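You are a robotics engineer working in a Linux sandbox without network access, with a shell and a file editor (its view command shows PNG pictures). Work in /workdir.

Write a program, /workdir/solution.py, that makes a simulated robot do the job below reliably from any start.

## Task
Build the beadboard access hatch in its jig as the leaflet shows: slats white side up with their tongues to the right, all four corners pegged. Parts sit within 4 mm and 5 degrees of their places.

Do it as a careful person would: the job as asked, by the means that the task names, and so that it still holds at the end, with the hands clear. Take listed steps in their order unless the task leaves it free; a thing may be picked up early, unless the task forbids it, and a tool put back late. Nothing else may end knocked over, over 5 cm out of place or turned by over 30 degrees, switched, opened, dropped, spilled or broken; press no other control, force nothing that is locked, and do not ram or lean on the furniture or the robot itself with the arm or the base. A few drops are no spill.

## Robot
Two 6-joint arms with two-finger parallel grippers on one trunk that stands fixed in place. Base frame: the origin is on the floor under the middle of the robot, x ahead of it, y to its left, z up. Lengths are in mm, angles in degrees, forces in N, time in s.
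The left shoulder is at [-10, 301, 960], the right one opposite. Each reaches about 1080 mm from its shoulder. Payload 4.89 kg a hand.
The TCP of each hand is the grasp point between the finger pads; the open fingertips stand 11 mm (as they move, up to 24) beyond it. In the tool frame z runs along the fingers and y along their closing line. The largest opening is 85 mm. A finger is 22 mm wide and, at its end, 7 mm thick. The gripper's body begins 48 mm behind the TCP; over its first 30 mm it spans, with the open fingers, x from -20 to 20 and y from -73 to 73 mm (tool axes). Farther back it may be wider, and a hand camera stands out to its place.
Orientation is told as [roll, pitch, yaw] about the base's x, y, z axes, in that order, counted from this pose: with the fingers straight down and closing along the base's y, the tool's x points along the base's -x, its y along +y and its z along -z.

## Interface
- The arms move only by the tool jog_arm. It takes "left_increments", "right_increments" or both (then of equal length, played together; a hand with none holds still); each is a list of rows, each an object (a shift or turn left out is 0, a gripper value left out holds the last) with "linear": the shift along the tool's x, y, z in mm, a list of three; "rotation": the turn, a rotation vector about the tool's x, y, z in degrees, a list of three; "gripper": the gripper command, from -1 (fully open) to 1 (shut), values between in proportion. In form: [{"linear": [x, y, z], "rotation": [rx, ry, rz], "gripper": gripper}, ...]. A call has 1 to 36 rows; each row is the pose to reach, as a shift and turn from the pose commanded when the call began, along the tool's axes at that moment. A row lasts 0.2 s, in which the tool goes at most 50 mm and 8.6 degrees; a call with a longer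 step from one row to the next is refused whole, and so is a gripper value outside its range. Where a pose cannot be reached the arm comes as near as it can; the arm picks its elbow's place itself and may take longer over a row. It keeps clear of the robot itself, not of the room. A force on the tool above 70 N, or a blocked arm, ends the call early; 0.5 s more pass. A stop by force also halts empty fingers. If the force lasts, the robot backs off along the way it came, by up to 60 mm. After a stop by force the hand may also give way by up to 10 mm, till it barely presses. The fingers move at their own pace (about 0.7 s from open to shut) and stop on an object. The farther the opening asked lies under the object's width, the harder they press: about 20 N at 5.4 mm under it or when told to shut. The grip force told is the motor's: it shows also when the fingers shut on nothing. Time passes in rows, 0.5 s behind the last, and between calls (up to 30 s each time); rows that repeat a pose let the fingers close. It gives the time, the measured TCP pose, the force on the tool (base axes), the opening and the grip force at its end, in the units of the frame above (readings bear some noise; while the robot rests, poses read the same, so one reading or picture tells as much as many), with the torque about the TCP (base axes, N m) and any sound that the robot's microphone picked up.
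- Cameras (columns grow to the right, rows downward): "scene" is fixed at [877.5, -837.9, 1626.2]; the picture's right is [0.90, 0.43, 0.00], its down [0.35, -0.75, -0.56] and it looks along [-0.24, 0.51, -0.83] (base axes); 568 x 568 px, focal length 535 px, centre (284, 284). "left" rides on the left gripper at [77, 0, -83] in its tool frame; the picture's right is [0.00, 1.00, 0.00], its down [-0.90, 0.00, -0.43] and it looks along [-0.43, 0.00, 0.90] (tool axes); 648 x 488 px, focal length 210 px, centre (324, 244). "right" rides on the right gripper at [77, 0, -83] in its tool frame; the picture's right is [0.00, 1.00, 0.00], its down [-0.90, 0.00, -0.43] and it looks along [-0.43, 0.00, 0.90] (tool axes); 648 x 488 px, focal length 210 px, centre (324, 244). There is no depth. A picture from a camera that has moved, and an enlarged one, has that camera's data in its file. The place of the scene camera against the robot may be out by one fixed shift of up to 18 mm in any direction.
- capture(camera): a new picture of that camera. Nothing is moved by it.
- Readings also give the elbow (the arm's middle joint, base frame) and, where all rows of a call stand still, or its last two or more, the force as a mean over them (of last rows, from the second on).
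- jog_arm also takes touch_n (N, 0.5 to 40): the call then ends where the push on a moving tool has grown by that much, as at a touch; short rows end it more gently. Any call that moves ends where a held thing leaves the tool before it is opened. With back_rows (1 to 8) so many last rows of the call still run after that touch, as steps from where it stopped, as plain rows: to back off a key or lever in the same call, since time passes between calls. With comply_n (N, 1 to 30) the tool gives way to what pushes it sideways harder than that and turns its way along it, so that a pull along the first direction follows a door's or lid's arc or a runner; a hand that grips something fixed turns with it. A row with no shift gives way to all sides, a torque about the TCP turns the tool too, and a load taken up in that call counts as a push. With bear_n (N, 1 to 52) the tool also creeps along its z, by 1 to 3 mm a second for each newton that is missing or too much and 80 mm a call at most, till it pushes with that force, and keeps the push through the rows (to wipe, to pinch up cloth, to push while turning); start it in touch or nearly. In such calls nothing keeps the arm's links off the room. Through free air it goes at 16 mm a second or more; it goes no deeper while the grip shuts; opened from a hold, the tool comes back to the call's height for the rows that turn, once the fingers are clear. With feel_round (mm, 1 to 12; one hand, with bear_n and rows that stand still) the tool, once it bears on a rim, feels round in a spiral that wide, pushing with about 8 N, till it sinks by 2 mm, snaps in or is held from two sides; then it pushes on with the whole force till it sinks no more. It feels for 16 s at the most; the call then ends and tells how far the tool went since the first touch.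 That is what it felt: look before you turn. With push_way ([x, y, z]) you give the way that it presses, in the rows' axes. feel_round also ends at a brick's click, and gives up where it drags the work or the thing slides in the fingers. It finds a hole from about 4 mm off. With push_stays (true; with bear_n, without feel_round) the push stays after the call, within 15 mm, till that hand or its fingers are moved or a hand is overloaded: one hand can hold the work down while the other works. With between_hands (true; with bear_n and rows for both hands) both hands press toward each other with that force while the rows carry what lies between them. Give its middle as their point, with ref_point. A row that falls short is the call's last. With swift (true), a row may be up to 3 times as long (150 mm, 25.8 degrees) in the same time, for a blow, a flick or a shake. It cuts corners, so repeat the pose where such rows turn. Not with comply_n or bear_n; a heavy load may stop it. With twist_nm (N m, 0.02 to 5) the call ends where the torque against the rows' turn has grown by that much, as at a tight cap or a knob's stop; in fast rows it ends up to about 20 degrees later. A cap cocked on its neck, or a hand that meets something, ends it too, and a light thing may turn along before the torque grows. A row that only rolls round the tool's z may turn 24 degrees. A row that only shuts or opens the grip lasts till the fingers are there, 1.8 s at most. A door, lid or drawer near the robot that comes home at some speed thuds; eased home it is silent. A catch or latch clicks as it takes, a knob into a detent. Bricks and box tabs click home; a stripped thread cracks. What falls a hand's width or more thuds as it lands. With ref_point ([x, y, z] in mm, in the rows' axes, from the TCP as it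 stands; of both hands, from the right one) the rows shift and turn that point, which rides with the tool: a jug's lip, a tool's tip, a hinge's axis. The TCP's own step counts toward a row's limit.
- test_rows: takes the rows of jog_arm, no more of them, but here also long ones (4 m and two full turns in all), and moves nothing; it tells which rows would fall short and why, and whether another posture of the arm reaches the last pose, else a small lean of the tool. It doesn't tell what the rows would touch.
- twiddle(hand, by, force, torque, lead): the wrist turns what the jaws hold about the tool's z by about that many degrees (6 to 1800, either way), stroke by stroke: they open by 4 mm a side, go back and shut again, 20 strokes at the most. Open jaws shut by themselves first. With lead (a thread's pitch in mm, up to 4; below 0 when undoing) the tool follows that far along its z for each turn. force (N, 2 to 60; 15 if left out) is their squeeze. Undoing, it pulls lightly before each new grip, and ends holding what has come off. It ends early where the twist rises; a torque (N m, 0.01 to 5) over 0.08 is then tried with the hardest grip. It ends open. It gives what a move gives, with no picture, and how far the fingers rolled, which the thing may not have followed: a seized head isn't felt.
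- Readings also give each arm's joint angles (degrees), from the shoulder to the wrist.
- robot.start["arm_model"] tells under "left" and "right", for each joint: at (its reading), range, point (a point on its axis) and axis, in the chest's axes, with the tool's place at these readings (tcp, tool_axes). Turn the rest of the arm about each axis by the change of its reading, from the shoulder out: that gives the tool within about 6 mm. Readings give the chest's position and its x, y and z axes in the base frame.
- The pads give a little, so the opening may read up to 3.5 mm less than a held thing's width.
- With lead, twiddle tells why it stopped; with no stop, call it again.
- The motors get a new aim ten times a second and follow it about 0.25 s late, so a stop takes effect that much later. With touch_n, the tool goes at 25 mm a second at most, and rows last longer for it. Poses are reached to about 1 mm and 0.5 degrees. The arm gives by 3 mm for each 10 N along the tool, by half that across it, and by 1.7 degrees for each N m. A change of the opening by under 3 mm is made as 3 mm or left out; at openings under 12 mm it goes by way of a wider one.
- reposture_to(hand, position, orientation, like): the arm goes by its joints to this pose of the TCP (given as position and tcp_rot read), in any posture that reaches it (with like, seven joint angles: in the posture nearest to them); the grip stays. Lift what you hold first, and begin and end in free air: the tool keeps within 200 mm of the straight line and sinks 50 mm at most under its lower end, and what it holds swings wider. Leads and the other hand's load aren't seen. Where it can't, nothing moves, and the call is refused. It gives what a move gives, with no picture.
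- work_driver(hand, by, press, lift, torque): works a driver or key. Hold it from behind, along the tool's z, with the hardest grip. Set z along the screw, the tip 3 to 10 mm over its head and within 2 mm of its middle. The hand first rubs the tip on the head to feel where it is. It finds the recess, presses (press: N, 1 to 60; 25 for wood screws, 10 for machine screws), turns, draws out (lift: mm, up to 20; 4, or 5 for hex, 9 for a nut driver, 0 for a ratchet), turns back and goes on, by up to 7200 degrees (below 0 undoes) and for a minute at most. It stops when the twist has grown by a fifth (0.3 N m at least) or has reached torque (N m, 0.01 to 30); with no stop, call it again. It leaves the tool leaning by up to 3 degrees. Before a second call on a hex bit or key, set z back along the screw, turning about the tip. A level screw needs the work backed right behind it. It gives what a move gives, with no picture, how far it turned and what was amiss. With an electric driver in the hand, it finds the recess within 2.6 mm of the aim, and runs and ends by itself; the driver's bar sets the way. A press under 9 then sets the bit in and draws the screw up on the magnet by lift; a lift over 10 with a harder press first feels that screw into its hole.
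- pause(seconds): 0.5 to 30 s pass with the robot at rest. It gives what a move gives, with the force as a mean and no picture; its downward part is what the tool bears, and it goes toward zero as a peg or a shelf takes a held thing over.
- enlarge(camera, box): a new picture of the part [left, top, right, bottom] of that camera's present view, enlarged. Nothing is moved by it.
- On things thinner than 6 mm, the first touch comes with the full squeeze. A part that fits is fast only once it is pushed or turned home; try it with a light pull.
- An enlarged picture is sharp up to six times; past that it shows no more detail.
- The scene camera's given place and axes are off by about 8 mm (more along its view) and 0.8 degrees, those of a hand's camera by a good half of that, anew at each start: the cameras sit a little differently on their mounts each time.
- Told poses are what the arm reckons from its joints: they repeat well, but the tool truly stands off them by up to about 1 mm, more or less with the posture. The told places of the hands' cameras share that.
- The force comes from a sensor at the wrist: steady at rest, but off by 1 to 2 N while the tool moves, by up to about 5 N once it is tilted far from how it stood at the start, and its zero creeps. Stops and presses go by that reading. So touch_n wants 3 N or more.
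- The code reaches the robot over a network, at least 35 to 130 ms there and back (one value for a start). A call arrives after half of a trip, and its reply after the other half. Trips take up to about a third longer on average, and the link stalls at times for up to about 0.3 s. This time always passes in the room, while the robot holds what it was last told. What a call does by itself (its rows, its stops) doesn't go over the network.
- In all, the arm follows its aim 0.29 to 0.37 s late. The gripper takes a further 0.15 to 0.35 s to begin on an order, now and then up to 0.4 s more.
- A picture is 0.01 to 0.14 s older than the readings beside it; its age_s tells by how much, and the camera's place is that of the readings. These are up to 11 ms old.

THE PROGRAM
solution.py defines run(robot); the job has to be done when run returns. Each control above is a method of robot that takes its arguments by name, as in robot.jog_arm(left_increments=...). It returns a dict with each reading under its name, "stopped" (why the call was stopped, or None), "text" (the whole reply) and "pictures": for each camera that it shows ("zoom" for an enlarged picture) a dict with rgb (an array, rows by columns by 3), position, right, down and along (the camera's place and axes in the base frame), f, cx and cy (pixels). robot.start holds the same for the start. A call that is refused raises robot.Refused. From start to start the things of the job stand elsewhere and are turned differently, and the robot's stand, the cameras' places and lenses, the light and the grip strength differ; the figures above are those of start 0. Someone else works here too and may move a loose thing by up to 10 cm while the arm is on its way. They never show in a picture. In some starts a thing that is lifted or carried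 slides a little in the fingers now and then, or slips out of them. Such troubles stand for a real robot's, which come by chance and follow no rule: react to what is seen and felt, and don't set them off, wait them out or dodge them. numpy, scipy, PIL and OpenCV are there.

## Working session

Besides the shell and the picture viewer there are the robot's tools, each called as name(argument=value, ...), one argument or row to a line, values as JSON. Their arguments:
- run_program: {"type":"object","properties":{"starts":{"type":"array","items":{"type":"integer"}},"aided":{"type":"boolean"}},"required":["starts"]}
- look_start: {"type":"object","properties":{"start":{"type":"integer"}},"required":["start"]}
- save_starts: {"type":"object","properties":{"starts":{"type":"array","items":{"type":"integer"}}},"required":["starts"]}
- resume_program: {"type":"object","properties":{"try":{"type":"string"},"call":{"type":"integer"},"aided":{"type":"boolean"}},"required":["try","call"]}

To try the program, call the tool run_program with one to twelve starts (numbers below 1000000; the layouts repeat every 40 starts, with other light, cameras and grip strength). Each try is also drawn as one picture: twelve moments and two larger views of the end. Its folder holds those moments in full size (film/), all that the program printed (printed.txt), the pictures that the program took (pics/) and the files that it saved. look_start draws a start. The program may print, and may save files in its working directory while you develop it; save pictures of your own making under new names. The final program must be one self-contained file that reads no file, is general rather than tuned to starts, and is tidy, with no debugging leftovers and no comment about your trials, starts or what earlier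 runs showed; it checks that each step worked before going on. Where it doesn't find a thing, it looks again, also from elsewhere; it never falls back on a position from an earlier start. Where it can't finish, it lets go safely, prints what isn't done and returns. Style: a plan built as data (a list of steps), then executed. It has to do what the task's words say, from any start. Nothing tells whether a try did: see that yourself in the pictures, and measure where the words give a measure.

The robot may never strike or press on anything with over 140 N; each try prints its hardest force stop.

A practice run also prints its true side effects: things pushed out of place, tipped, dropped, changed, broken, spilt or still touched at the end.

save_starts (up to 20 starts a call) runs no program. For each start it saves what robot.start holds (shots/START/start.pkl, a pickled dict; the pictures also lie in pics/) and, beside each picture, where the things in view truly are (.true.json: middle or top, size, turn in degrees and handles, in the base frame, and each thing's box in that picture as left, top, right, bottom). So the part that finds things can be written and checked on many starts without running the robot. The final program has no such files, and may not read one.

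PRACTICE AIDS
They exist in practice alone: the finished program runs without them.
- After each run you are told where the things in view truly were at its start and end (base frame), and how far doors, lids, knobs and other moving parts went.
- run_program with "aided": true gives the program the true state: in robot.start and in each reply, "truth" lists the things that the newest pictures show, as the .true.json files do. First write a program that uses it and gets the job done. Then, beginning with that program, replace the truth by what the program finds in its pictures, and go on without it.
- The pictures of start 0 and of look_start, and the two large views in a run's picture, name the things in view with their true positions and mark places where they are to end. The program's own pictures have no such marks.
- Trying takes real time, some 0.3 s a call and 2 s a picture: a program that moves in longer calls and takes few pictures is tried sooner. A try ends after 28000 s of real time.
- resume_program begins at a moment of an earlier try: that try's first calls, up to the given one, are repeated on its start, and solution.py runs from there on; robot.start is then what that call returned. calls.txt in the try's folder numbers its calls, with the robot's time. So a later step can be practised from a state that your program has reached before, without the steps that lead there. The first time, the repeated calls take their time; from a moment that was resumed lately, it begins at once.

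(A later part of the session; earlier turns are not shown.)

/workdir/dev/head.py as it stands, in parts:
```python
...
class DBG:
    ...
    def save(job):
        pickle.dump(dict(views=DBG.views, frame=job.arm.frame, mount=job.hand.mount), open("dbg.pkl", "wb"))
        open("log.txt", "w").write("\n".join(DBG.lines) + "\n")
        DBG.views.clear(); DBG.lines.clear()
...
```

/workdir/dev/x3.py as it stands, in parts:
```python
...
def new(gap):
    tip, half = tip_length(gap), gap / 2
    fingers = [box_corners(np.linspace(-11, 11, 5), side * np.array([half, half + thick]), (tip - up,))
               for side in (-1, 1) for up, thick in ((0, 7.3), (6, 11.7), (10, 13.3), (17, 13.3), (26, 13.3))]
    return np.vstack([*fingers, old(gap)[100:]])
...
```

run_program(
  starts=[300,301,302,303,304,305,306,307,308,309,337,347],
)

```text
start 300: the program ran to its end; ended at 654 s after 337 calls; force stops 0; side effects: none; picture: runs/035_start300/film.png
truly, at the start (base frame, mm): grooved stile middle [499.0, -141.0, 752.0], turned 52.0 degrees; tenoned rail middle [529.0, 49.0, 752.0], turned -42.0 degrees; grooved stile middle [482.0, 1.0, 752.0], turned 45.0 degrees; tenoned rail middle [541.0, 153.0, 752.0], turned 131.0 degrees; beadboard slat middle [877.0, -502.0, 755.0], turned 45.0 degrees; button peg middle [675.0, -276.0, 757.0], turned -79.0 degrees; beadboard slat middle [931.0, -447.0, 755.0], turned 45.0 degrees; button peg middle [621.0, -273.0, 762.0], turned -45.0 degrees; beadboard slat middle [986.0, -393.0, 755.0], turned 45.0 degrees; button peg middle [784.0, -424.0, 757.0], turned -31.0 degrees; beadboard slat middle [1040.0, -339.0, 755.0], turned 45.0 degrees; button peg middle [816.0, -392.0, 757.0], turned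 119.0 degrees; leaflet middle [875.0, 103.0, 873.0], turned -46.0 degrees
truly, at the end (base frame, mm): grooved stile middle [684.0, -90.0, 764.0], turned -45.0 degrees; tenoned rail middle [694.0, -225.0, 764.0], turned -45.0 degrees; grooved stile middle [829.0, -235.0, 764.0], turned 135.0 degrees; tenoned rail middle [819.0, -100.0, 764.0], turned 135.0 degrees; beadboard slat middle [712.0, -116.0, 764.0], turned -45.0 degrees; button peg middle [755.0, -32.0, 770.0], turned -79.0 degrees; beadboard slat middle [741.0, -146.0, 764.0], turned -45.0 degrees; button peg middle [887.0, -164.0, 770.0], turned -45.0 degrees; beadboard slat middle [771.0, -176.0, 764.0], turned -45.0 degrees; button peg middle [757.0, -293.0, 770.0], turned -34.0 degrees; beadboard slat middle [801.0, -206.0, 764.0], turned -45.0 degrees; button peg middle [626.0, -161.0, 770.0], turned 124.0 degrees; leaflet middle [875.0, 103.0, 873.0], turned -46.0 degrees

start 301: the program ran to its end; ended at 683 s after 341 calls; force stops 0; side effects: none; picture: runs/035_start301/film.png
truly, at the start (base frame, mm): grooved stile middle [460.0, -182.0, 752.0], turned 45.0 degrees; tenoned rail middle [537.0, -39.0, 752.0], turned -40.0 degrees; grooved stile middle [393.0, -11.0, 752.0], turned 39.0 degrees; tenoned rail middle [619.0, 1.0, 752.0], turned -47.0 degrees; beadboard slat middle [797.0, -521.0, 751.0], turned 57.0 degrees; button peg middle [588.0, -346.0, 757.0], turned -155.0 degrees; beadboard slat middle [931.0, -518.0, 755.0], turned 45.0 degrees; button peg middle [632.0, -144.0, 757.0], turned -158.0 degrees; beadboard slat middle [986.0, -464.0, 755.0], turned 45.0 degrees; button peg middle [728.0, -396.0, 757.0], turned 86.0 degrees; beadboard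 slat middle [1017.0, -343.0, 754.0], turned 53.0 degrees; button peg middle [599.0, -401.0, 757.0], turned -104.0 degrees; leaflet middle [793.0, 96.0, 873.0], turned -34.0 degrees
truly, at the end (base frame, mm): grooved stile middle [684.0, -161.0, 764.0], turned -45.0 degrees; tenoned rail middle [694.0, -295.0, 764.0], turned -45.0 degrees; grooved stile middle [829.0, -306.0, 764.0], turned 135.0 degrees; tenoned rail middle [818.0, -171.0, 764.0], turned 135.0 degrees; beadboard slat middle [711.0, -187.0, 764.0], turned -45.0 degrees; button peg middle [625.0, -233.0, 770.0], turned -155.0 degrees; beadboard slat middle [741.0, -217.0, 764.0], turned -45.0 degrees; button peg middle [757.0, -364.0, 770.0], turned -100.0 degrees; beadboard slat middle [771.0, -247.0, 764.0], turned -45.0 degrees; button peg middle [886.0, -234.0, 770.0], turned 57.0 degrees; beadboard slat middle [801.0, -277.0, 764.0], turned -45.0 degrees; button peg middle [755.0, -103.0, 770.0], turned -101.0 degrees; leaflet middle [793.0, 96.0, 873.0], turned -34.0 degrees
Trouble with 'slide the far rail into the left stile': the rail is not where it was seen

start 302: the program ran to its end; ended at 779 s after 370 calls; force stops 0; side effects: none; picture: runs/035_start302/film.png
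truly, at the start (base frame, mm): grooved stile middle [463.0, -63.0, 752.0], turned 45.0 degrees; tenoned rail middle [580.0, 65.0, 752.0], turned -51.0 degrees; grooved stile middle [494.0, 36.0, 752.0], turned 49.0 degrees; tenoned rail middle [669.0, 107.0, 752.0], turned -56.0 degrees; beadboard slat middle [866.0, -432.0, 754.0], turned 40.0 degrees; button peg middle [653.0, -192.0, 757.0], turned 61.0 degrees; beadboard slat middle [967.0, -412.0, 755.0], turned 45.0 degrees; button peg middle [771.0, -304.0, 757.0], turned 45.0 degrees; beadboard slat middle [1021.0, -357.0, 755.0], turned 45.0 degrees; button peg middle [748.0, -356.0, 757.0], turned 172.0 degrees; beadboard slat middle [1062.0, -231.0, 754.0], turned 36.0 degrees; button peg middle [808.0, -340.0, 757.0], turned -80.0 degrees; leaflet middle [909.0, 114.0, 873.0], turned -42.0 degrees
truly, at the end (base frame, mm): grooved stile middle [720.0, -54.0, 764.0], turned -45.0 degrees; tenoned rail middle [730.0, -189.0, 764.0], turned -45.0 degrees; grooved stile middle [864.0, -199.0, 764.0], turned 135.0 degrees; tenoned rail middle [854.0, -65.0, 764.0], turned 135.0 degrees; beadboard slat middle [747.0, -81.0, 764.0], turned -45.0 degrees; button peg middle [661.0, -125.0, 770.0], turned 56.0 degrees; beadboard slat middle [777.0, -111.0, 764.0], turned -45.0 degrees; button peg middle [791.0, 4.0, 770.0], turned 44.0 degrees; beadboard slat middle [807.0, -141.0, 764.0], turned -45.0 degrees; button peg middle [922.0, -128.0, 770.0], turned 169.0 degrees; beadboard slat middle [837.0, -170.0, 764.0], turned -45.0 degrees; button peg middle [793.0, -258.0, 770.0], turned -79.0 degrees; leaflet middle [909.0, 114.0, 873.0], turned -42.0 degrees
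Trouble with 'slide the fourth slat into the grooves': the hand was stopped on its way: stopped in row 4 (right hand): the held thing left the tool; the commanded pose is now the measured one
Trouble with 'slide the right stile onto the tenons': the hand was stopped on its way: stopped in row 11 (right hand): the held thing left the tool; the commanded pose is now the measured one

start 303: the program ran to its end; ended at 723 s after 359 calls; force stops 0; side effects: none; picture: runs/035_start303/film.png
truly, at the start (base frame, mm): grooved stile middle [489.0, -63.0, 752.0], turned 46.0 degrees; tenoned rail middle [542.0, 118.0, 752.0], turned -43.0 degrees; grooved stile middle [507.0, 46.0, 752.0], turned 43.0 degrees; tenoned rail middle [601.0, 166.0, 752.0], turned -44.0 degrees; beadboard slat middle [912.0, -466.0, 755.0], turned 45.0 degrees; button peg middle [569.0, -229.0, 757.0], turned -117.0 degrees; beadboard slat middle [967.0, -412.0, 755.0], turned 45.0 degrees; button peg middle [689.0, -214.0, 757.0], turned 145.0 degrees; beadboard slat middle [1021.0, -357.0, 755.0], turned 45.0 degrees; button peg middle [810.0, -381.0, 757.0], turned -175.0 degrees; beadboard slat middle [1076.0, -303.0, 755.0], turned 45.0 degrees; button peg middle [618.0, -267.0, 757.0], turned -178.0 degrees; leaflet middle [915.0, 111.0, 873.0], turned -39.0 degrees
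truly, at the end (base frame, mm): grooved stile middle [719.0, -55.0, 764.0], turned -45.0 degrees; tenoned rail middle [730.0, -189.0, 764.0], turned -45.0 degrees; grooved stile middle [865.0, -199.0, 764.0], turned 135.0 degrees; tenoned rail middle [854.0, -65.0, 764.0], turned 135.0 degrees; beadboard slat middle [746.0, -82.0, 764.0], turned -45.0 degrees; button peg middle [661.0, -126.0, 770.0], turned -122.0 degrees; beadboard slat middle [777.0, -111.0, 764.0], turned -45.0 degrees; button peg middle [790.0, 3.0, 770.0], turned 147.0 degrees; beadboard slat middle [807.0, -141.0, 764.0], turned -45.0 degrees; button peg middle [794.0, -257.0, 770.0], turned -173.0 degrees; beadboard slat middle [837.0, -171.0, 764.0], turned -45.0 degrees; button peg middle [923.0, -127.0, 770.0], turned -178.0 degrees; leaflet middle [915.0, 111.0, 873.0], turned -39.0 degrees

start 304: the program ran to its end; ended at 706 s after 354 calls; force stops 0; side effects: none; picture: runs/035_start304/film.png
truly, at the start (base frame, mm): grooved stile middle [459.0, -119.0, 752.0], turned 51.0 degrees; tenoned rail middle [545.0, 45.0, 752.0], turned -47.0 degrees; grooved stile middle [508.0, -43.0, 752.0], turned 36.0 degrees; tenoned rail middle [606.0, 99.0, 752.0], turned -47.0 degrees; beadboard slat middle [823.0, -479.0, 755.0], turned 44.0 degrees; button peg middle [595.0, -305.0, 757.0], turned 23.0 degrees; beadboard slat middle [931.0, -447.0, 755.0], turned 45.0 degrees; button peg middle [628.0, -333.0, 757.0], turned 98.0 degrees; beadboard slat middle [986.0, -393.0, 755.0], turned 45.0 degrees; button peg middle [829.0, -375.0, 757.0], turned 0.0 degrees; beadboard slat middle [1040.0, -338.0, 755.0], turned 45.0 degrees; button peg middle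 [705.0, -301.0, 757.0], turned 106.0 degrees; leaflet middle [871.0, 119.0, 873.0], turned -36.0 degrees
truly, at the end (base frame, mm): grooved stile middle [684.0, -90.0, 764.0], turned -45.0 degrees; tenoned rail middle [694.0, -224.0, 764.0], turned -45.0 degrees; grooved stile middle [829.0, -235.0, 764.0], turned 135.0 degrees; tenoned rail middle [818.0, -100.0, 764.0], turned 135.0 degrees; beadboard slat middle [711.0, -117.0, 764.0], turned -45.0 degrees; button peg middle [625.0, -162.0, 770.0], turned 25.0 degrees; beadboard slat middle [741.0, -147.0, 764.0], turned -45.0 degrees; button peg middle [755.0, -32.0, 770.0], turned 102.0 degrees; beadboard slat middle [771.0, -176.0, 764.0], turned -45.0 degrees; button peg middle [757.0, -293.0, 770.0], turned 0.0 degrees; beadboard slat middle [801.0, -206.0, 764.0], turned -45.0 degrees; button peg middle [887.0, -164.0, 770.0], turned 100.0 degrees; leaflet middle [871.0, 119.0, 873.0], turned -36.0 degrees
Trouble with 'slide the first slat into the grooves': the fingers did not get the slat

start 305: the program ran to its end; ended at 1194 s after 502 calls; force stops 0; side effects: none; picture: runs/035_start305/film.png
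truly, at the start (base frame, mm): grooved stile middle [480.0, 2.0, 752.0], turned -146.0 degrees; tenoned rail middle [604.0, 115.0, 752.0], turned -50.0 degrees; grooved stile middle [539.0, 75.0, 752.0], turned 43.0 degrees; tenoned rail middle [650.0, 179.0, 752.0], turned -41.0 degrees; beadboard slat middle [913.0, -393.0, 755.0], turned 46.0 degrees; button peg middle [697.0, -160.0, 757.0], turned 180.0 degrees; beadboard slat middle [967.0, -341.0, 755.0], turned 45.0 degrees; button peg middle [564.0, -135.0, 757.0], turned 63.0 degrees; beadboard slat middle [1021.0, -287.0, 755.0], turned 45.0 degrees; button peg middle [669.0, -217.0, 757.0], turned -55.0 degrees; beadboard slat middle [1076.0, -233.0, 755.0], turned 45.0 degrees; button peg middle [792.0, -256.0, 757.0], turned 41.0 degrees; leaflet middle [938.0, 163.0, 873.0], turned -37.0 degrees
truly, at the end (base frame, mm): grooved stile middle [719.0, 16.0, 764.0], turned -45.0 degrees; tenoned rail middle [729.0, -119.0, 764.0], turned -45.0 degrees; grooved stile middle [864.0, -129.0, 764.0], turned 135.0 degrees; tenoned rail middle [854.0, 5.0, 764.0], turned 135.0 degrees; beadboard slat middle [746.0, -11.0, 764.0], turned -45.0 degrees; button peg middle [660.0, -56.0, 770.0], turned -180.0 degrees; beadboard slat middle [776.0, -41.0, 764.0], turned -45.0 degrees; button peg middle [793.0, -187.0, 770.0], turned 56.0 degrees; beadboard slat middle [807.0, -70.0, 764.0], turned -45.0 degrees; button peg middle [790.0, 74.0, 770.0], turned -58.0 degrees; beadboard slat middle [837.0, -100.0, 764.0], turned -45.0 degrees; button peg middle [922.0, -57.0, 770.0], turned 48.0 degrees; leaflet middle [938.0, 163.0, 873.0], turned -37.0 degrees
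Trouble with 'slide the fourth slat into the grooves': the hand was stopped on its way: stopped in row 8 (right hand): the held thing left the tool; the commanded pose is now the measured one
Trouble with 'slide the fourth slat into the grooves': the fingers did not get the slat
Trouble with 'slide the fourth slat into the grooves': the fingers did not get the slat
Trouble with 'slide the fourth slat into the grooves': the fingers did not get the slat
Trouble with 'slide the fourth slat into the grooves': the fingers did not get the slat
Trouble with 'slide the fourth slat into the grooves': the fingers did not get the slat
Trouble with 'slide the fourth slat into the grooves': the fingers did not get the slat

start 306: the program ran to its end; ended at 899 s after 380 calls; force stops 0; side effects: none; picture: runs/035_start306/film.png
truly, at the start (base frame, mm): grooved stile middle [452.0, -93.0, 752.0], turned 39.0 degrees; tenoned rail middle [536.0, 41.0, 752.0], turned -45.0 degrees; grooved stile middle [460.0, 17.0, 752.0], turned 49.0 degrees; tenoned rail middle [572.0, 105.0, 752.0], turned 131.0 degrees; beadboard slat middle [874.0, -507.0, 755.0], turned 46.0 degrees; button peg middle [535.0, -205.0, 757.0], turned -88.0 degrees; beadboard slat middle [931.0, -447.0, 755.0], turned 45.0 degrees; button peg middle [613.0, -220.0, 757.0], turned -64.0 degrees; beadboard slat middle [986.0, -393.0, 755.0], turned 45.0 degrees; button peg middle [597.0, -291.0, 757.0], turned -79.0 degrees; beadboard slat middle [1000.0, -297.0, 754.0], turned 38.0 degrees; button peg middle [672.0, -270.0, 757.0], turned 60.0 degrees; leaflet middle [821.0, 109.0, 873.0], turned -46.0 degrees
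truly, at the end (base frame, mm): grooved stile middle [829.0, -235.0, 764.0], turned 135.0 degrees; tenoned rail middle [694.0, -224.0, 764.0], turned -45.0 degrees; grooved stile middle [684.0, -89.0, 764.0], turned -45.0 degrees; tenoned rail middle [819.0, -100.0, 764.0], turned 135.0 degrees; beadboard slat middle [712.0, -116.0, 764.0], turned -45.0 degrees; button peg middle [757.0, -293.0, 770.0], turned -89.0 degrees; beadboard slat middle [742.0, -146.0, 764.0], turned -45.0 degrees; button peg middle [626.0, -161.0, 770.0], turned -58.0 degrees; beadboard slat middle [771.0, -176.0, 764.0], turned -45.0 degrees; button peg middle [887.0, -163.0, 770.0], turned -79.0 degrees; beadboard slat middle [801.0, -206.0, 764.0], turned -45.0 degrees; button peg middle [756.0, -31.0, 770.0], turned 55.0 degrees; leaflet middle [821.0, 109.0, 873.0], turned -46.0 degrees
Trouble with 'lay the left stile into the jig': the hand was stopped on its way: stopped in row 5 (right hand): the held thing left the tool; the commanded pose is now the measured one
Trouble with 'lay the left stile into the jig': the stile is not where it was seen
Trouble with 'slide the near rail into the left stile': the rail is not where it was seen

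start 307: the program ran to its end; ended at 859 s after 389 calls; force stops 0; side effects: none; picture: runs/035_start307/film.png
truly, at the start (base frame, mm): grooved stile middle [448.0, 65.0, 752.0], turned 41.0 degrees; tenoned rail middle [557.0, 158.0, 752.0], turned 143.0 degrees; grooved stile middle [516.0, 92.0, 752.0], turned 45.0 degrees; tenoned rail middle [679.0, 239.0, 752.0], turned 125.0 degrees; beadboard slat middle [912.0, -396.0, 755.0], turned 45.0 degrees; button peg middle [592.0, -77.0, 757.0], turned -84.0 degrees; beadboard slat middle [967.0, -341.0, 755.0], turned 45.0 degrees; button peg middle [726.0, -189.0, 746.0], turned -179.0 degrees; beadboard slat middle [1021.0, -287.0, 755.0], turned 45.0 degrees; button peg middle [726.0, -254.0, 757.0], turned -29.0 degrees; beadboard slat middle [1076.0, -232.0, 755.0], turned 45.0 degrees; button peg middle [849.0, -248.0, 757.0], turned 154.0 degrees; leaflet middle [940.0, 221.0, 873.0], turned -48.0 degrees
truly, at the end (base frame, mm): grooved stile middle [719.0, 16.0, 764.0], turned -45.0 degrees; tenoned rail middle [729.0, -118.0, 764.0], turned -45.0 degrees; grooved stile middle [864.0, -129.0, 764.0], turned 135.0 degrees; tenoned rail middle [854.0, 6.0, 764.0], turned 135.0 degrees; beadboard slat middle [746.0, -11.0, 764.0], turned -45.0 degrees; button peg middle [792.0, -187.0, 770.0], turned -80.0 degrees; beadboard slat middle [777.0, -40.0, 764.0], turned -45.0 degrees; button peg middle [790.0, 74.0, 770.0], turned -147.0 degrees; beadboard slat middle [806.0, -70.0, 764.0], turned -45.0 degrees; button peg middle [922.0, -58.0, 770.0], turned -80.0 degrees; beadboard slat middle [836.0, -100.0, 764.0], turned -45.0 degrees; button peg middle [661.0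, -56.0, 770.0], turned 150.0 degrees; leaflet middle [940.0, 221.0, 873.0], turned -48.0 degrees
Trouble with 'slide the near rail into the left stile': the rail is not where it was seen

start 308: the program ran to its end; ended at 689 s after 348 calls; force stops 0; side effects: none; picture: runs/035_start308/film.png
truly, at the start (base frame, mm): grooved stile middle [417.0, -72.0, 752.0], turned 37.0 degrees; tenoned rail middle [599.0, 44.0, 752.0], turned -42.0 degrees; grooved stile middle [459.0, 15.0, 752.0], turned 42.0 degrees; tenoned rail middle [594.0, 164.0, 752.0], turned 136.0 degrees; beadboard slat middle [821.0, -475.0, 754.0], turned 45.0 degrees; button peg middle [552.0, -140.0, 757.0], turned 118.0 degrees; beadboard slat middle [931.0, -447.0, 755.0], turned 45.0 degrees; button peg middle [662.0, -269.0, 757.0], turned -74.0 degrees; beadboard slat middle [986.0, -393.0, 755.0], turned 45.0 degrees; button peg middle [836.0, -370.0, 757.0], turned 108.0 degrees; beadboard slat middle [1040.0, -338.0, 755.0], turned 45.0 degrees; button peg middle [707.0, -377.0, 757.0], turned -78.0 degrees; leaflet middle [887.0, 112.0, 873.0], turned -53.0 degrees
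truly, at the end (base frame, mm): grooved stile middle [684.0, -90.0, 764.0], turned -45.0 degrees; tenoned rail middle [694.0, -224.0, 764.0], turned -45.0 degrees; grooved stile middle [829.0, -235.0, 764.0], turned 135.0 degrees; tenoned rail middle [818.0, -100.0, 764.0], turned 135.0 degrees; beadboard slat middle [711.0, -117.0, 764.0], turned -45.0 degrees; button peg middle [758.0, -293.0, 770.0], turned 170.0 degrees; beadboard slat middle [741.0, -146.0, 764.0], turned -45.0 degrees; button peg middle [755.0, -32.0, 770.0], turned -80.0 degrees; beadboard slat middle [771.0, -176.0, 764.0], turned -45.0 degrees; button peg middle [626.0, -162.0, 770.0], turned 104.0 degrees; beadboard slat middle [801.0, -206.0, 764.0], turned -45.0 degrees; button peg middle [887.0, -164.0, 770.0], turned -79.0 degrees; leaflet middle [887.0, 112.0, 873.0], turned -53.0 degrees

start 309: the program ran to its end; ended at 705 s after 348 calls; force stops 0; side effects: none; picture: runs/035_start309/film.png
truly, at the start (base frame, mm): grooved stile middle [514.0, -119.0, 752.0], turned 40.0 degrees; tenoned rail middle [561.0, 81.0, 752.0], turned -46.0 degrees; grooved stile middle [471.0, 41.0, 752.0], turned 39.0 degrees; tenoned rail middle [565.0, 195.0, 752.0], turned 130.0 degrees; beadboard slat middle [912.0, -466.0, 755.0], turned 45.0 degrees; button peg middle [660.0, -206.0, 757.0], turned 165.0 degrees; beadboard slat middle [967.0, -412.0, 755.0], turned 45.0 degrees; button peg middle [616.0, -264.0, 757.0], turned 74.0 degrees; beadboard slat middle [1021.0, -357.0, 755.0], turned 45.0 degrees; button peg middle [750.0, -279.0, 757.0], turned -27.0 degrees; beadboard slat middle [1076.0, -303.0, 755.0], turned 45.0 degrees; button peg middle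 [761.0, -325.0, 757.0], turned 146.0 degrees; leaflet middle [938.0, 129.0, 873.0], turned -45.0 degrees
truly, at the end (base frame, mm): grooved stile middle [719.0, -55.0, 764.0], turned -45.0 degrees; tenoned rail middle [730.0, -189.0, 764.0], turned -45.0 degrees; grooved stile middle [864.0, -200.0, 764.0], turned 135.0 degrees; tenoned rail middle [854.0, -65.0, 764.0], turned 135.0 degrees; beadboard slat middle [747.0, -81.0, 764.0], turned -45.0 degrees; button peg middle [792.0, -258.0, 770.0], turned 166.0 degrees; beadboard slat middle [776.0, -111.0, 764.0], turned -45.0 degrees; button peg middle [661.0, -126.0, 770.0], turned 80.0 degrees; beadboard slat middle [806.0, -141.0, 764.0], turned -45.0 degrees; button peg middle [791.0, 3.0, 770.0], turned -57.0 degrees; beadboard slat middle [836.0, -171.0, 764.0], turned -45.0 degrees; button peg middle [922.0, -129.0, 770.0], turned 146.0 degrees; leaflet middle [938.0, 129.0, 873.0], turned -45.0 degrees

start 337: the program ran to its end; ended at 774 s after 360 calls; force stops 0; side effects: none; picture: runs/035_start337/film.png
truly, at the start (base frame, mm): grooved stile middle [462.0, 38.0, 752.0], turned 49.0 degrees; tenoned rail middle [557.0, 150.0, 752.0], turned -46.0 degrees; grooved stile middle [499.0, 117.0, 752.0], turned 44.0 degrees; tenoned rail middle [648.0, 226.0, 752.0], turned -32.0 degrees; beadboard slat middle [912.0, -396.0, 755.0], turned 45.0 degrees; button peg middle [631.0, -141.0, 762.0], turned -45.0 degrees; beadboard slat middle [967.0, -341.0, 755.0], turned 45.0 degrees; button peg middle [660.0, -123.0, 746.0], turned 13.0 degrees; beadboard slat middle [1021.0, -287.0, 755.0], turned 45.0 degrees; button peg middle [747.0, -223.0, 757.0], turned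 -89.0 degrees; beadboard slat middle [1076.0, -233.0, 755.0], turned 45.0 degrees; button peg middle [849.0, -249.0, 757.0], turned -93.0 degrees; leaflet middle [956.0, 190.0, 873.0], turned -40.0 degrees
truly, at the end (base frame, mm): grooved stile middle [719.0, 16.0, 764.0], turned -45.0 degrees; tenoned rail middle [854.0, 5.0, 764.0], turned 135.0 degrees; grooved stile middle [865.0, -129.0, 764.0], turned 135.0 degrees; tenoned rail middle [730.0, -118.0, 764.0], turned -45.0 degrees; beadboard slat middle [747.0, -11.0, 764.0], turned -45.0 degrees; button peg middle [661.0, -56.0, 770.0], turned -45.0 degrees; beadboard slat middle [777.0, -40.0, 764.0], turned -45.0 degrees; button peg middle [923.0, -58.0, 770.0], turned 147.0 degrees; beadboard slat middle [807.0, -71.0, 764.0], turned -45.0 degrees; button peg middle [790.0, 74.0, 770.0], turned -80.0 degrees; beadboard slat middle [836.0, -101.0, 764.0], turned -45.0 degrees; button peg middle [793.0, -186.0, 770.0], turned -96.0 degrees; leaflet middle [956.0, 190.0, 873.0], turned -40.0 degrees

start 347: the program ran to its end; ended at 826 s after 398 calls; force stops 0; side effects: none; picture: runs/035_start347/film.png
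truly, at the start (base frame, mm): grooved stile middle [448.0, 65.0, 752.0], turned 41.0 degrees; tenoned rail middle [557.0, 158.0, 752.0], turned 143.0 degrees; grooved stile middle [516.0, 92.0, 752.0], turned 45.0 degrees; tenoned rail middle [679.0, 239.0, 752.0], turned 125.0 degrees; beadboard slat middle [912.0, -396.0, 755.0], turned 45.0 degrees; button peg middle [592.0, -77.0, 757.0], turned -84.0 degrees; beadboard slat middle [967.0, -341.0, 755.0], turned 45.0 degrees; button peg middle [726.0, -190.0, 746.0], turned -179.0 degrees; beadboard slat middle [1021.0, -287.0, 755.0], turned 45.0 degrees; button peg middle [726.0, -254.0, 757.0], turned -29.0 degrees; beadboard slat middle [1076.0, -233.0, 755.0], turned 45.0 degrees; button peg middle [849.0, -248.0, 757.0], turned 154.0 degrees
truly, at the end (base frame, mm): grooved stile middle [720.0, 16.0, 764.0], turned -45.0 degrees; tenoned rail middle [730.0, -118.0, 764.0], turned -45.0 degrees; grooved stile middle [864.0, -129.0, 764.0], turned 135.0 degrees; tenoned rail middle [854.0, 6.0, 764.0], turned 135.0 degrees; beadboard slat middle [747.0, -10.0, 764.0], turned -45.0 degrees; button peg middle [793.0, -187.0, 770.0], turned -91.0 degrees; beadboard slat middle [776.0, -40.0, 764.0], turned -45.0 degrees; button peg middle [791.0, 74.0, 770.0], turned -61.0 degrees; beadboard slat middle [806.0, -71.0, 764.0], turned -45.0 degrees; button peg middle [923.0, -58.0, 770.0], turned -90.0 degrees; beadboard slat middle [836.0, -100.0, 764.0], turned -45.0 degrees; button peg middle [662.0, -55.0, 770.0], turned 151.0 degrees; leaflet middle [940.0, 221.0, 873.0], turned -48.0 degrees
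Trouble with 'lay the left stile into the jig': the hand was stopped on its way: stopped in row 14 (right hand): the held thing left the tool; the commanded pose is now the measured one
```

View /workdir/runs/035_start305/film.png

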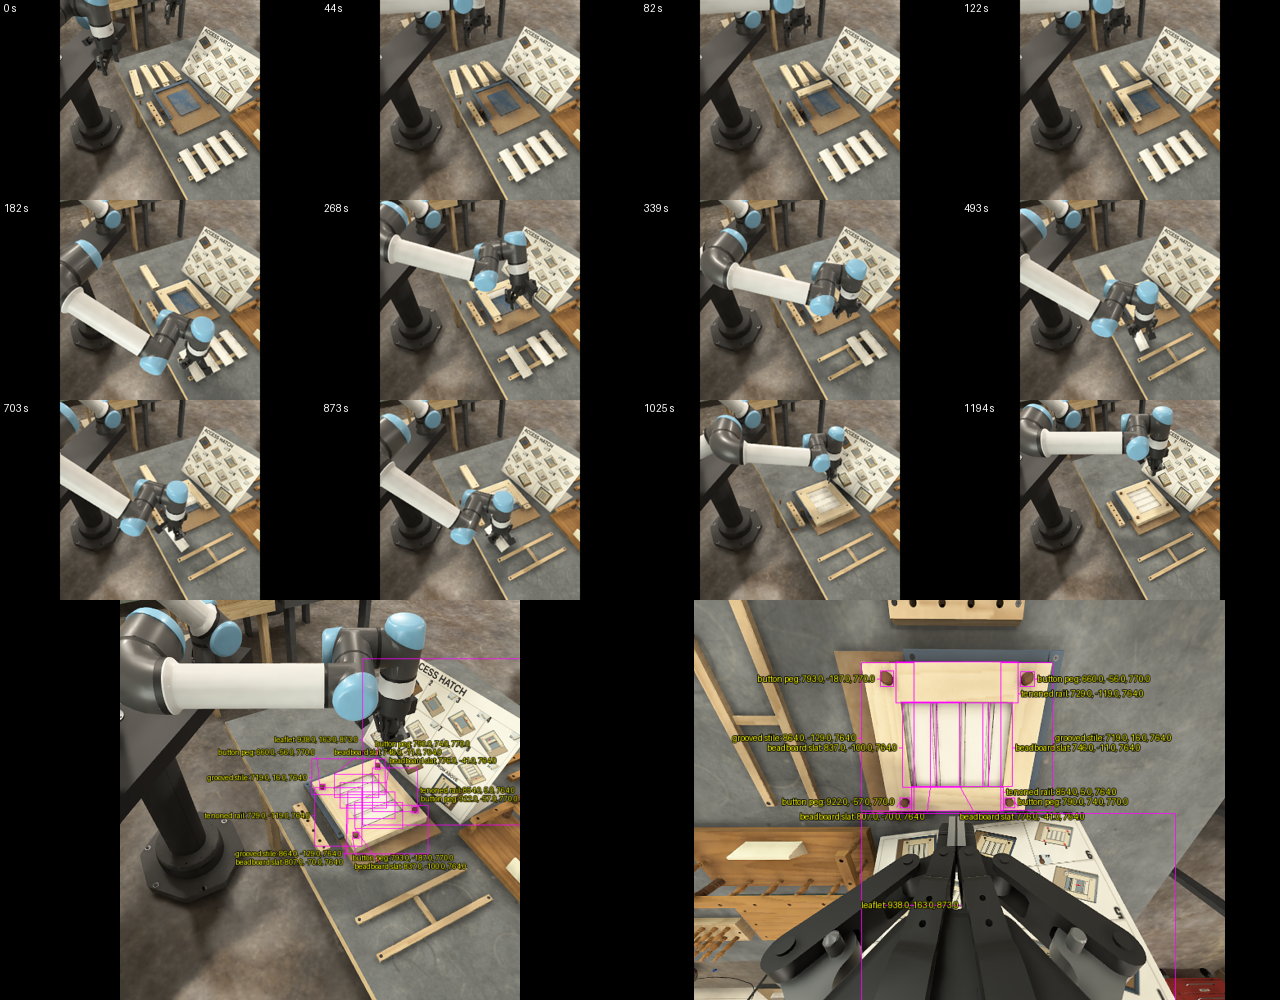

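```bash
cd /workdir/runs/035_start305 && ls; ls pics | wc -l; cat printed.txt | head -30; sed -n 165,345p calls.txt | cut -c1-220
```

```text
calls.txt
film
film.png
pics
printed.txt
solution.py
226
Trouble with 'slide the fourth slat into the grooves': the hand was stopped on its way: stopped in row 8 (right hand): the held thing left the tool; the commanded pose is now the measured one
Trouble with 'slide the fourth slat into the grooves': the fingers did not get the slat
Trouble with 'slide the fourth slat into the grooves': the fingers did not get the slat
Trouble with 'slide the fourth slat into the grooves': the fingers did not get the slat
Trouble with 'slide the fourth slat into the grooves': the fingers did not get the slat
Trouble with 'slide the fourth slat into the grooves': the fingers did not get the slat
Trouble with 'slide the fourth slat into the grooves': the fingers did not get the slat
165 377.2 s capture
166 381.8 s jog_arm
167 381.9 s capture
168 383.7 s jog_arm
169 384.9 s jog_arm
170 386.1 s jog_arm
171 389.4 s jog_arm
172 390.6 s jog_arm
173 397.5 s jog_arm
174 400.1 s jog_arm
175 401.8 s jog_arm
176 403.1 s jog_arm
177 404.6 s jog_arm
178 404.8 s capture
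179 407.6 s jog_arm
180 408.8 s jog_arm
181 410.9 s jog_arm
182 415.4 s jog_arm
183 417.0 s jog_arm
184 419.4 s jog_arm
185 419.5 s capture
186 424.1 s jog_arm
187 424.2 s capture
188 434.1 s jog_arm
189 438.3 s jog_arm
190 441.5 s jog_arm
191 442.7 s jog_arm
192 449.4 s jog_arm
193 452.6 s jog_arm
194 453.8 s jog_arm
195 460.9 s jog_arm
196 464.7 s jog_arm
197 464.9 s capture
198 469.8 s jog_arm
199 469.9 s capture
200 471.1 s jog_arm
201 473.1 s jog_arm
202 474.9 s jog_arm
203 476.4 s jog_arm
204 476.6 s capture
205 478.7 s jog_arm
206 479.9 s jog_arm
207 483.1 s jog_arm
208 483.2 s capture
209 493.1 s jog_arm
210 493.2 s capture
211 494.4 s jog_arm
212 497.6 s jog_arm
213 499.4 s jog_arm
214 501.1 s jog_arm
215 502.3 s jog_arm
216 503.5 s jog_arm
217 508.1 s jog_arm
218 508.2 s capture
219 517.8 s jog_arm
220 518.0 s capture
221 519.8 s jog_arm
222 522.8 s jog_arm
223 524.8 s jog_arm
224 526.5 s jog_arm
225 527.7 s jog_arm
226 528.9 s jog_arm
227 533.5 s jog_arm
228 536.1 s jog_arm
229 537.3 s jog_arm
230 539.3 s jog_arm
231 540.5 s jog_arm
232 541.7 s jog_arm
233 544.2 s jog_arm
234 544.4 s capture
235 554.4 s jog_arm
236 554.5 s capture
237 555.7 s jog_arm
238 558.7 s jog_arm
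239 560.5 s jog_arm
240 562.2 s jog_arm
241 563.4 s jog_arm
242 564.6 s jog_arm
243 569.2 s jog_arm
244 571.7 s jog_arm
245 572.9 s jog_arm
246 574.9 s jog_arm
247 576.1 s jog_arm
248 577.3 s jog_arm
249 579.9 s jog_arm
250 580.0 s capture
251 590.7 s jog_arm
252 590.8 s capture
253 592.7 s jog_arm
254 595.6 s jog_arm
255 597.6 s jog_arm
256 599.4 s jog_arm
257 600.6 s jog_arm
258 601.7 s jog_arm
259 606.3 s jog_arm
260 609.1 s jog_arm
261 610.3 s jog_arm
262 612.3 s jog_arm
263 613.5 s jog_arm
264 614.6 s jog_arm
265 617.4 s jog_arm
266 617.5 s capture
267 626.6 s jog_arm
268 626.7 s capture
269 640.2 s jog_arm
270 640.3 s capture
271 649.9 s jog_arm
272 650.0 s capture
273 657.8 s jog_arm
274 657.9 s capture
275 667.7 s jog_arm
276 667.8 s capture
277 679.0 s jog_arm
278 679.1 s capture
279 681.0 s jog_arm
280 684.0 s jog_arm
281 686.0 s jog_arm
282 688.0 s jog_arm
283 689.1 s jog_arm
284 690.3 s jog_arm
285 694.9 s jog_arm
286 697.8 s jog_arm
287 698.9 s jog_arm
288 700.9 s jog_arm
289 702.1 s jog_arm
290 703.2 s jog_arm
291 705.9 s jog_arm
292 706.0 s capture
293 714.9 s jog_arm
294 715.0 s capture
295 729.1 s jog_arm
296 729.2 s capture
297 738.2 s jog_arm
298 738.3 s capture
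299 746.4 s jog_arm
300 746.5 s capture
301 756.0 s jog_arm
302 756.2 s capture
303 769.9 s jog_arm
304 770.0 s capture
305 776.5 s jog_arm
306 776.6 s capture
307 777.8 s jog_arm
308 780.8 s jog_arm
309 783.0 s jog_arm
310 784.8 s jog_arm
311 786.0 s jog_arm
312 787.2 s jog_arm
313 791.8 s jog_arm
314 794.5 s jog_arm
315 795.7 s jog_arm
316 797.7 s jog_arm
317 798.9 s jog_arm
318 800.1 s jog_arm
319 802.7 s jog_arm
320 803.0 s capture
321 813.4 s jog_arm
322 813.5 s capture
323 828.8 s jog_arm
324 828.9 s capture
325 838.6 s jog_arm
326 838.7 s capture
327 847.1 s jog_arm
328 847.2 s capture
329 856.7 s jog_arm
330 856.8 s capture
331 866.7 s jog_arm
332 866.8 s capture
333 868.6 s jog_arm
334 871.4 s jog_arm
335 873.4 s jog_arm
336 875.0 s jog_arm
337 877.0 s jog_arm
338 880.2 s jog_arm
339 882.0 s jog_arm
340 883.2 s jog_arm
341 888.4 s jog_arm
342 888.5 s capture
343 899.3 s jog_arm
344 899.5 s capture
345 900.7 s jog_arm
```

```bash
cd /workdir/runs/035_start305 && ls pics | grep png | tr '\n' ' '; ls film; cat pics/$(ls pics | grep json | sed -n 60p)
```

```text
000_left.png 000_right.png 000_scene.png 005_right.png 007_right.png 010_right.png 014_right.png 017_right.png 023_right.png 026_right.png 029_right.png 035_right.png 038_right.png 049_right.png 052_right.png 055_right.png 061_right.png 063_right.png 076_right.png 079_right.png 082_right.png 088_right.png 090_right.png 102_right.png 105_right.png 107_right.png 113_right.png 115_right.png 132_right.png 140_right.png 142_right.png 151_right.png 153_right.png 158_right.png 161_right.png 172_right.png 180_right.png 182_right.png 193_right.png 195_right.png 200_right.png 203_right.png 215_right.png 222_right.png 224_right.png 236_right.png 238_right.png 243_right.png 247_right.png 250_right.png 258_right.png 260_right.png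 275_right.png 278_right.png 292_right.png 295_right.png 309_right.png 312_right.png 314_right.png 316_right.png 318_right.png 321_right.png 323_right.png 338_right.png 340_right.png 342_right.png 344_right.png 347_right.png 349_right.png 351_right.png 353_right.png 368_right.png 370_right.png 373_right.png 375_right.png 377_right.png 379_right.png 381_right.png 392_right.png 394_right.png 399_right.png 401_right.png 413_right.png 420_right.png 432_right.png 435_right.png 440_right.png 442_right.png 449_right.png 455_right.png 457_right.png 459_zoom.png 461_zoom.png 467_zoom.png 477_right.png 479_right.png 481_zoom.png 483_zoom.png 493_zoom.png 495_zoom.png 502_zoom.png 511_right.png 513_right.png 515_zoom.png 517_zoom.png 523_zoom.png 533_right.png 535_right.png 537_zoom.png 539_zoom.png 545_zoom.png 554_right.png 556_right.png 00_0s.png
01_44s.png
02_82s.png
03_122s.png
04_182s.png
05_268s.png
06_339s.png
07_493s.png
08_703s.png
09_873s.png
10_1025s.png
11_1194s.png
{"position": [834.7, -296.5, 1008.1], "right": [-0.7024, -0.7117, 0.0009], "down": [-0.7117, 0.7024, 0.0088], "along": [-0.0069, 0.0057, -1.0], "f": 210.2, "cx": 324.0, "cy": 244.0, "age_s": 0.11}
```

```bash
cd /workdir/runs/035_start305 && python3 - <<'E'
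from PIL import Image, ImageDraw
ns=[200,203,215,222,224,236,238,243,247,250,258,260,275,278,292,295,309,323,338,353,368,381,392,394]
W,H=400,300
im=Image.new('RGB',(W*4,H*6))
for k,n in enumerate(ns):
    a=Image.open(f'pics/{n:03d}_right.png').convert('RGB').resize((W,H))
    ImageDraw.Draw(a).text((4,4),str(n),fill=(255,255,0))
    im.paste(a,(k%4*W,k//4*H))
im.save('/tmp/m305.png')
E
```

```text
(no output)
```

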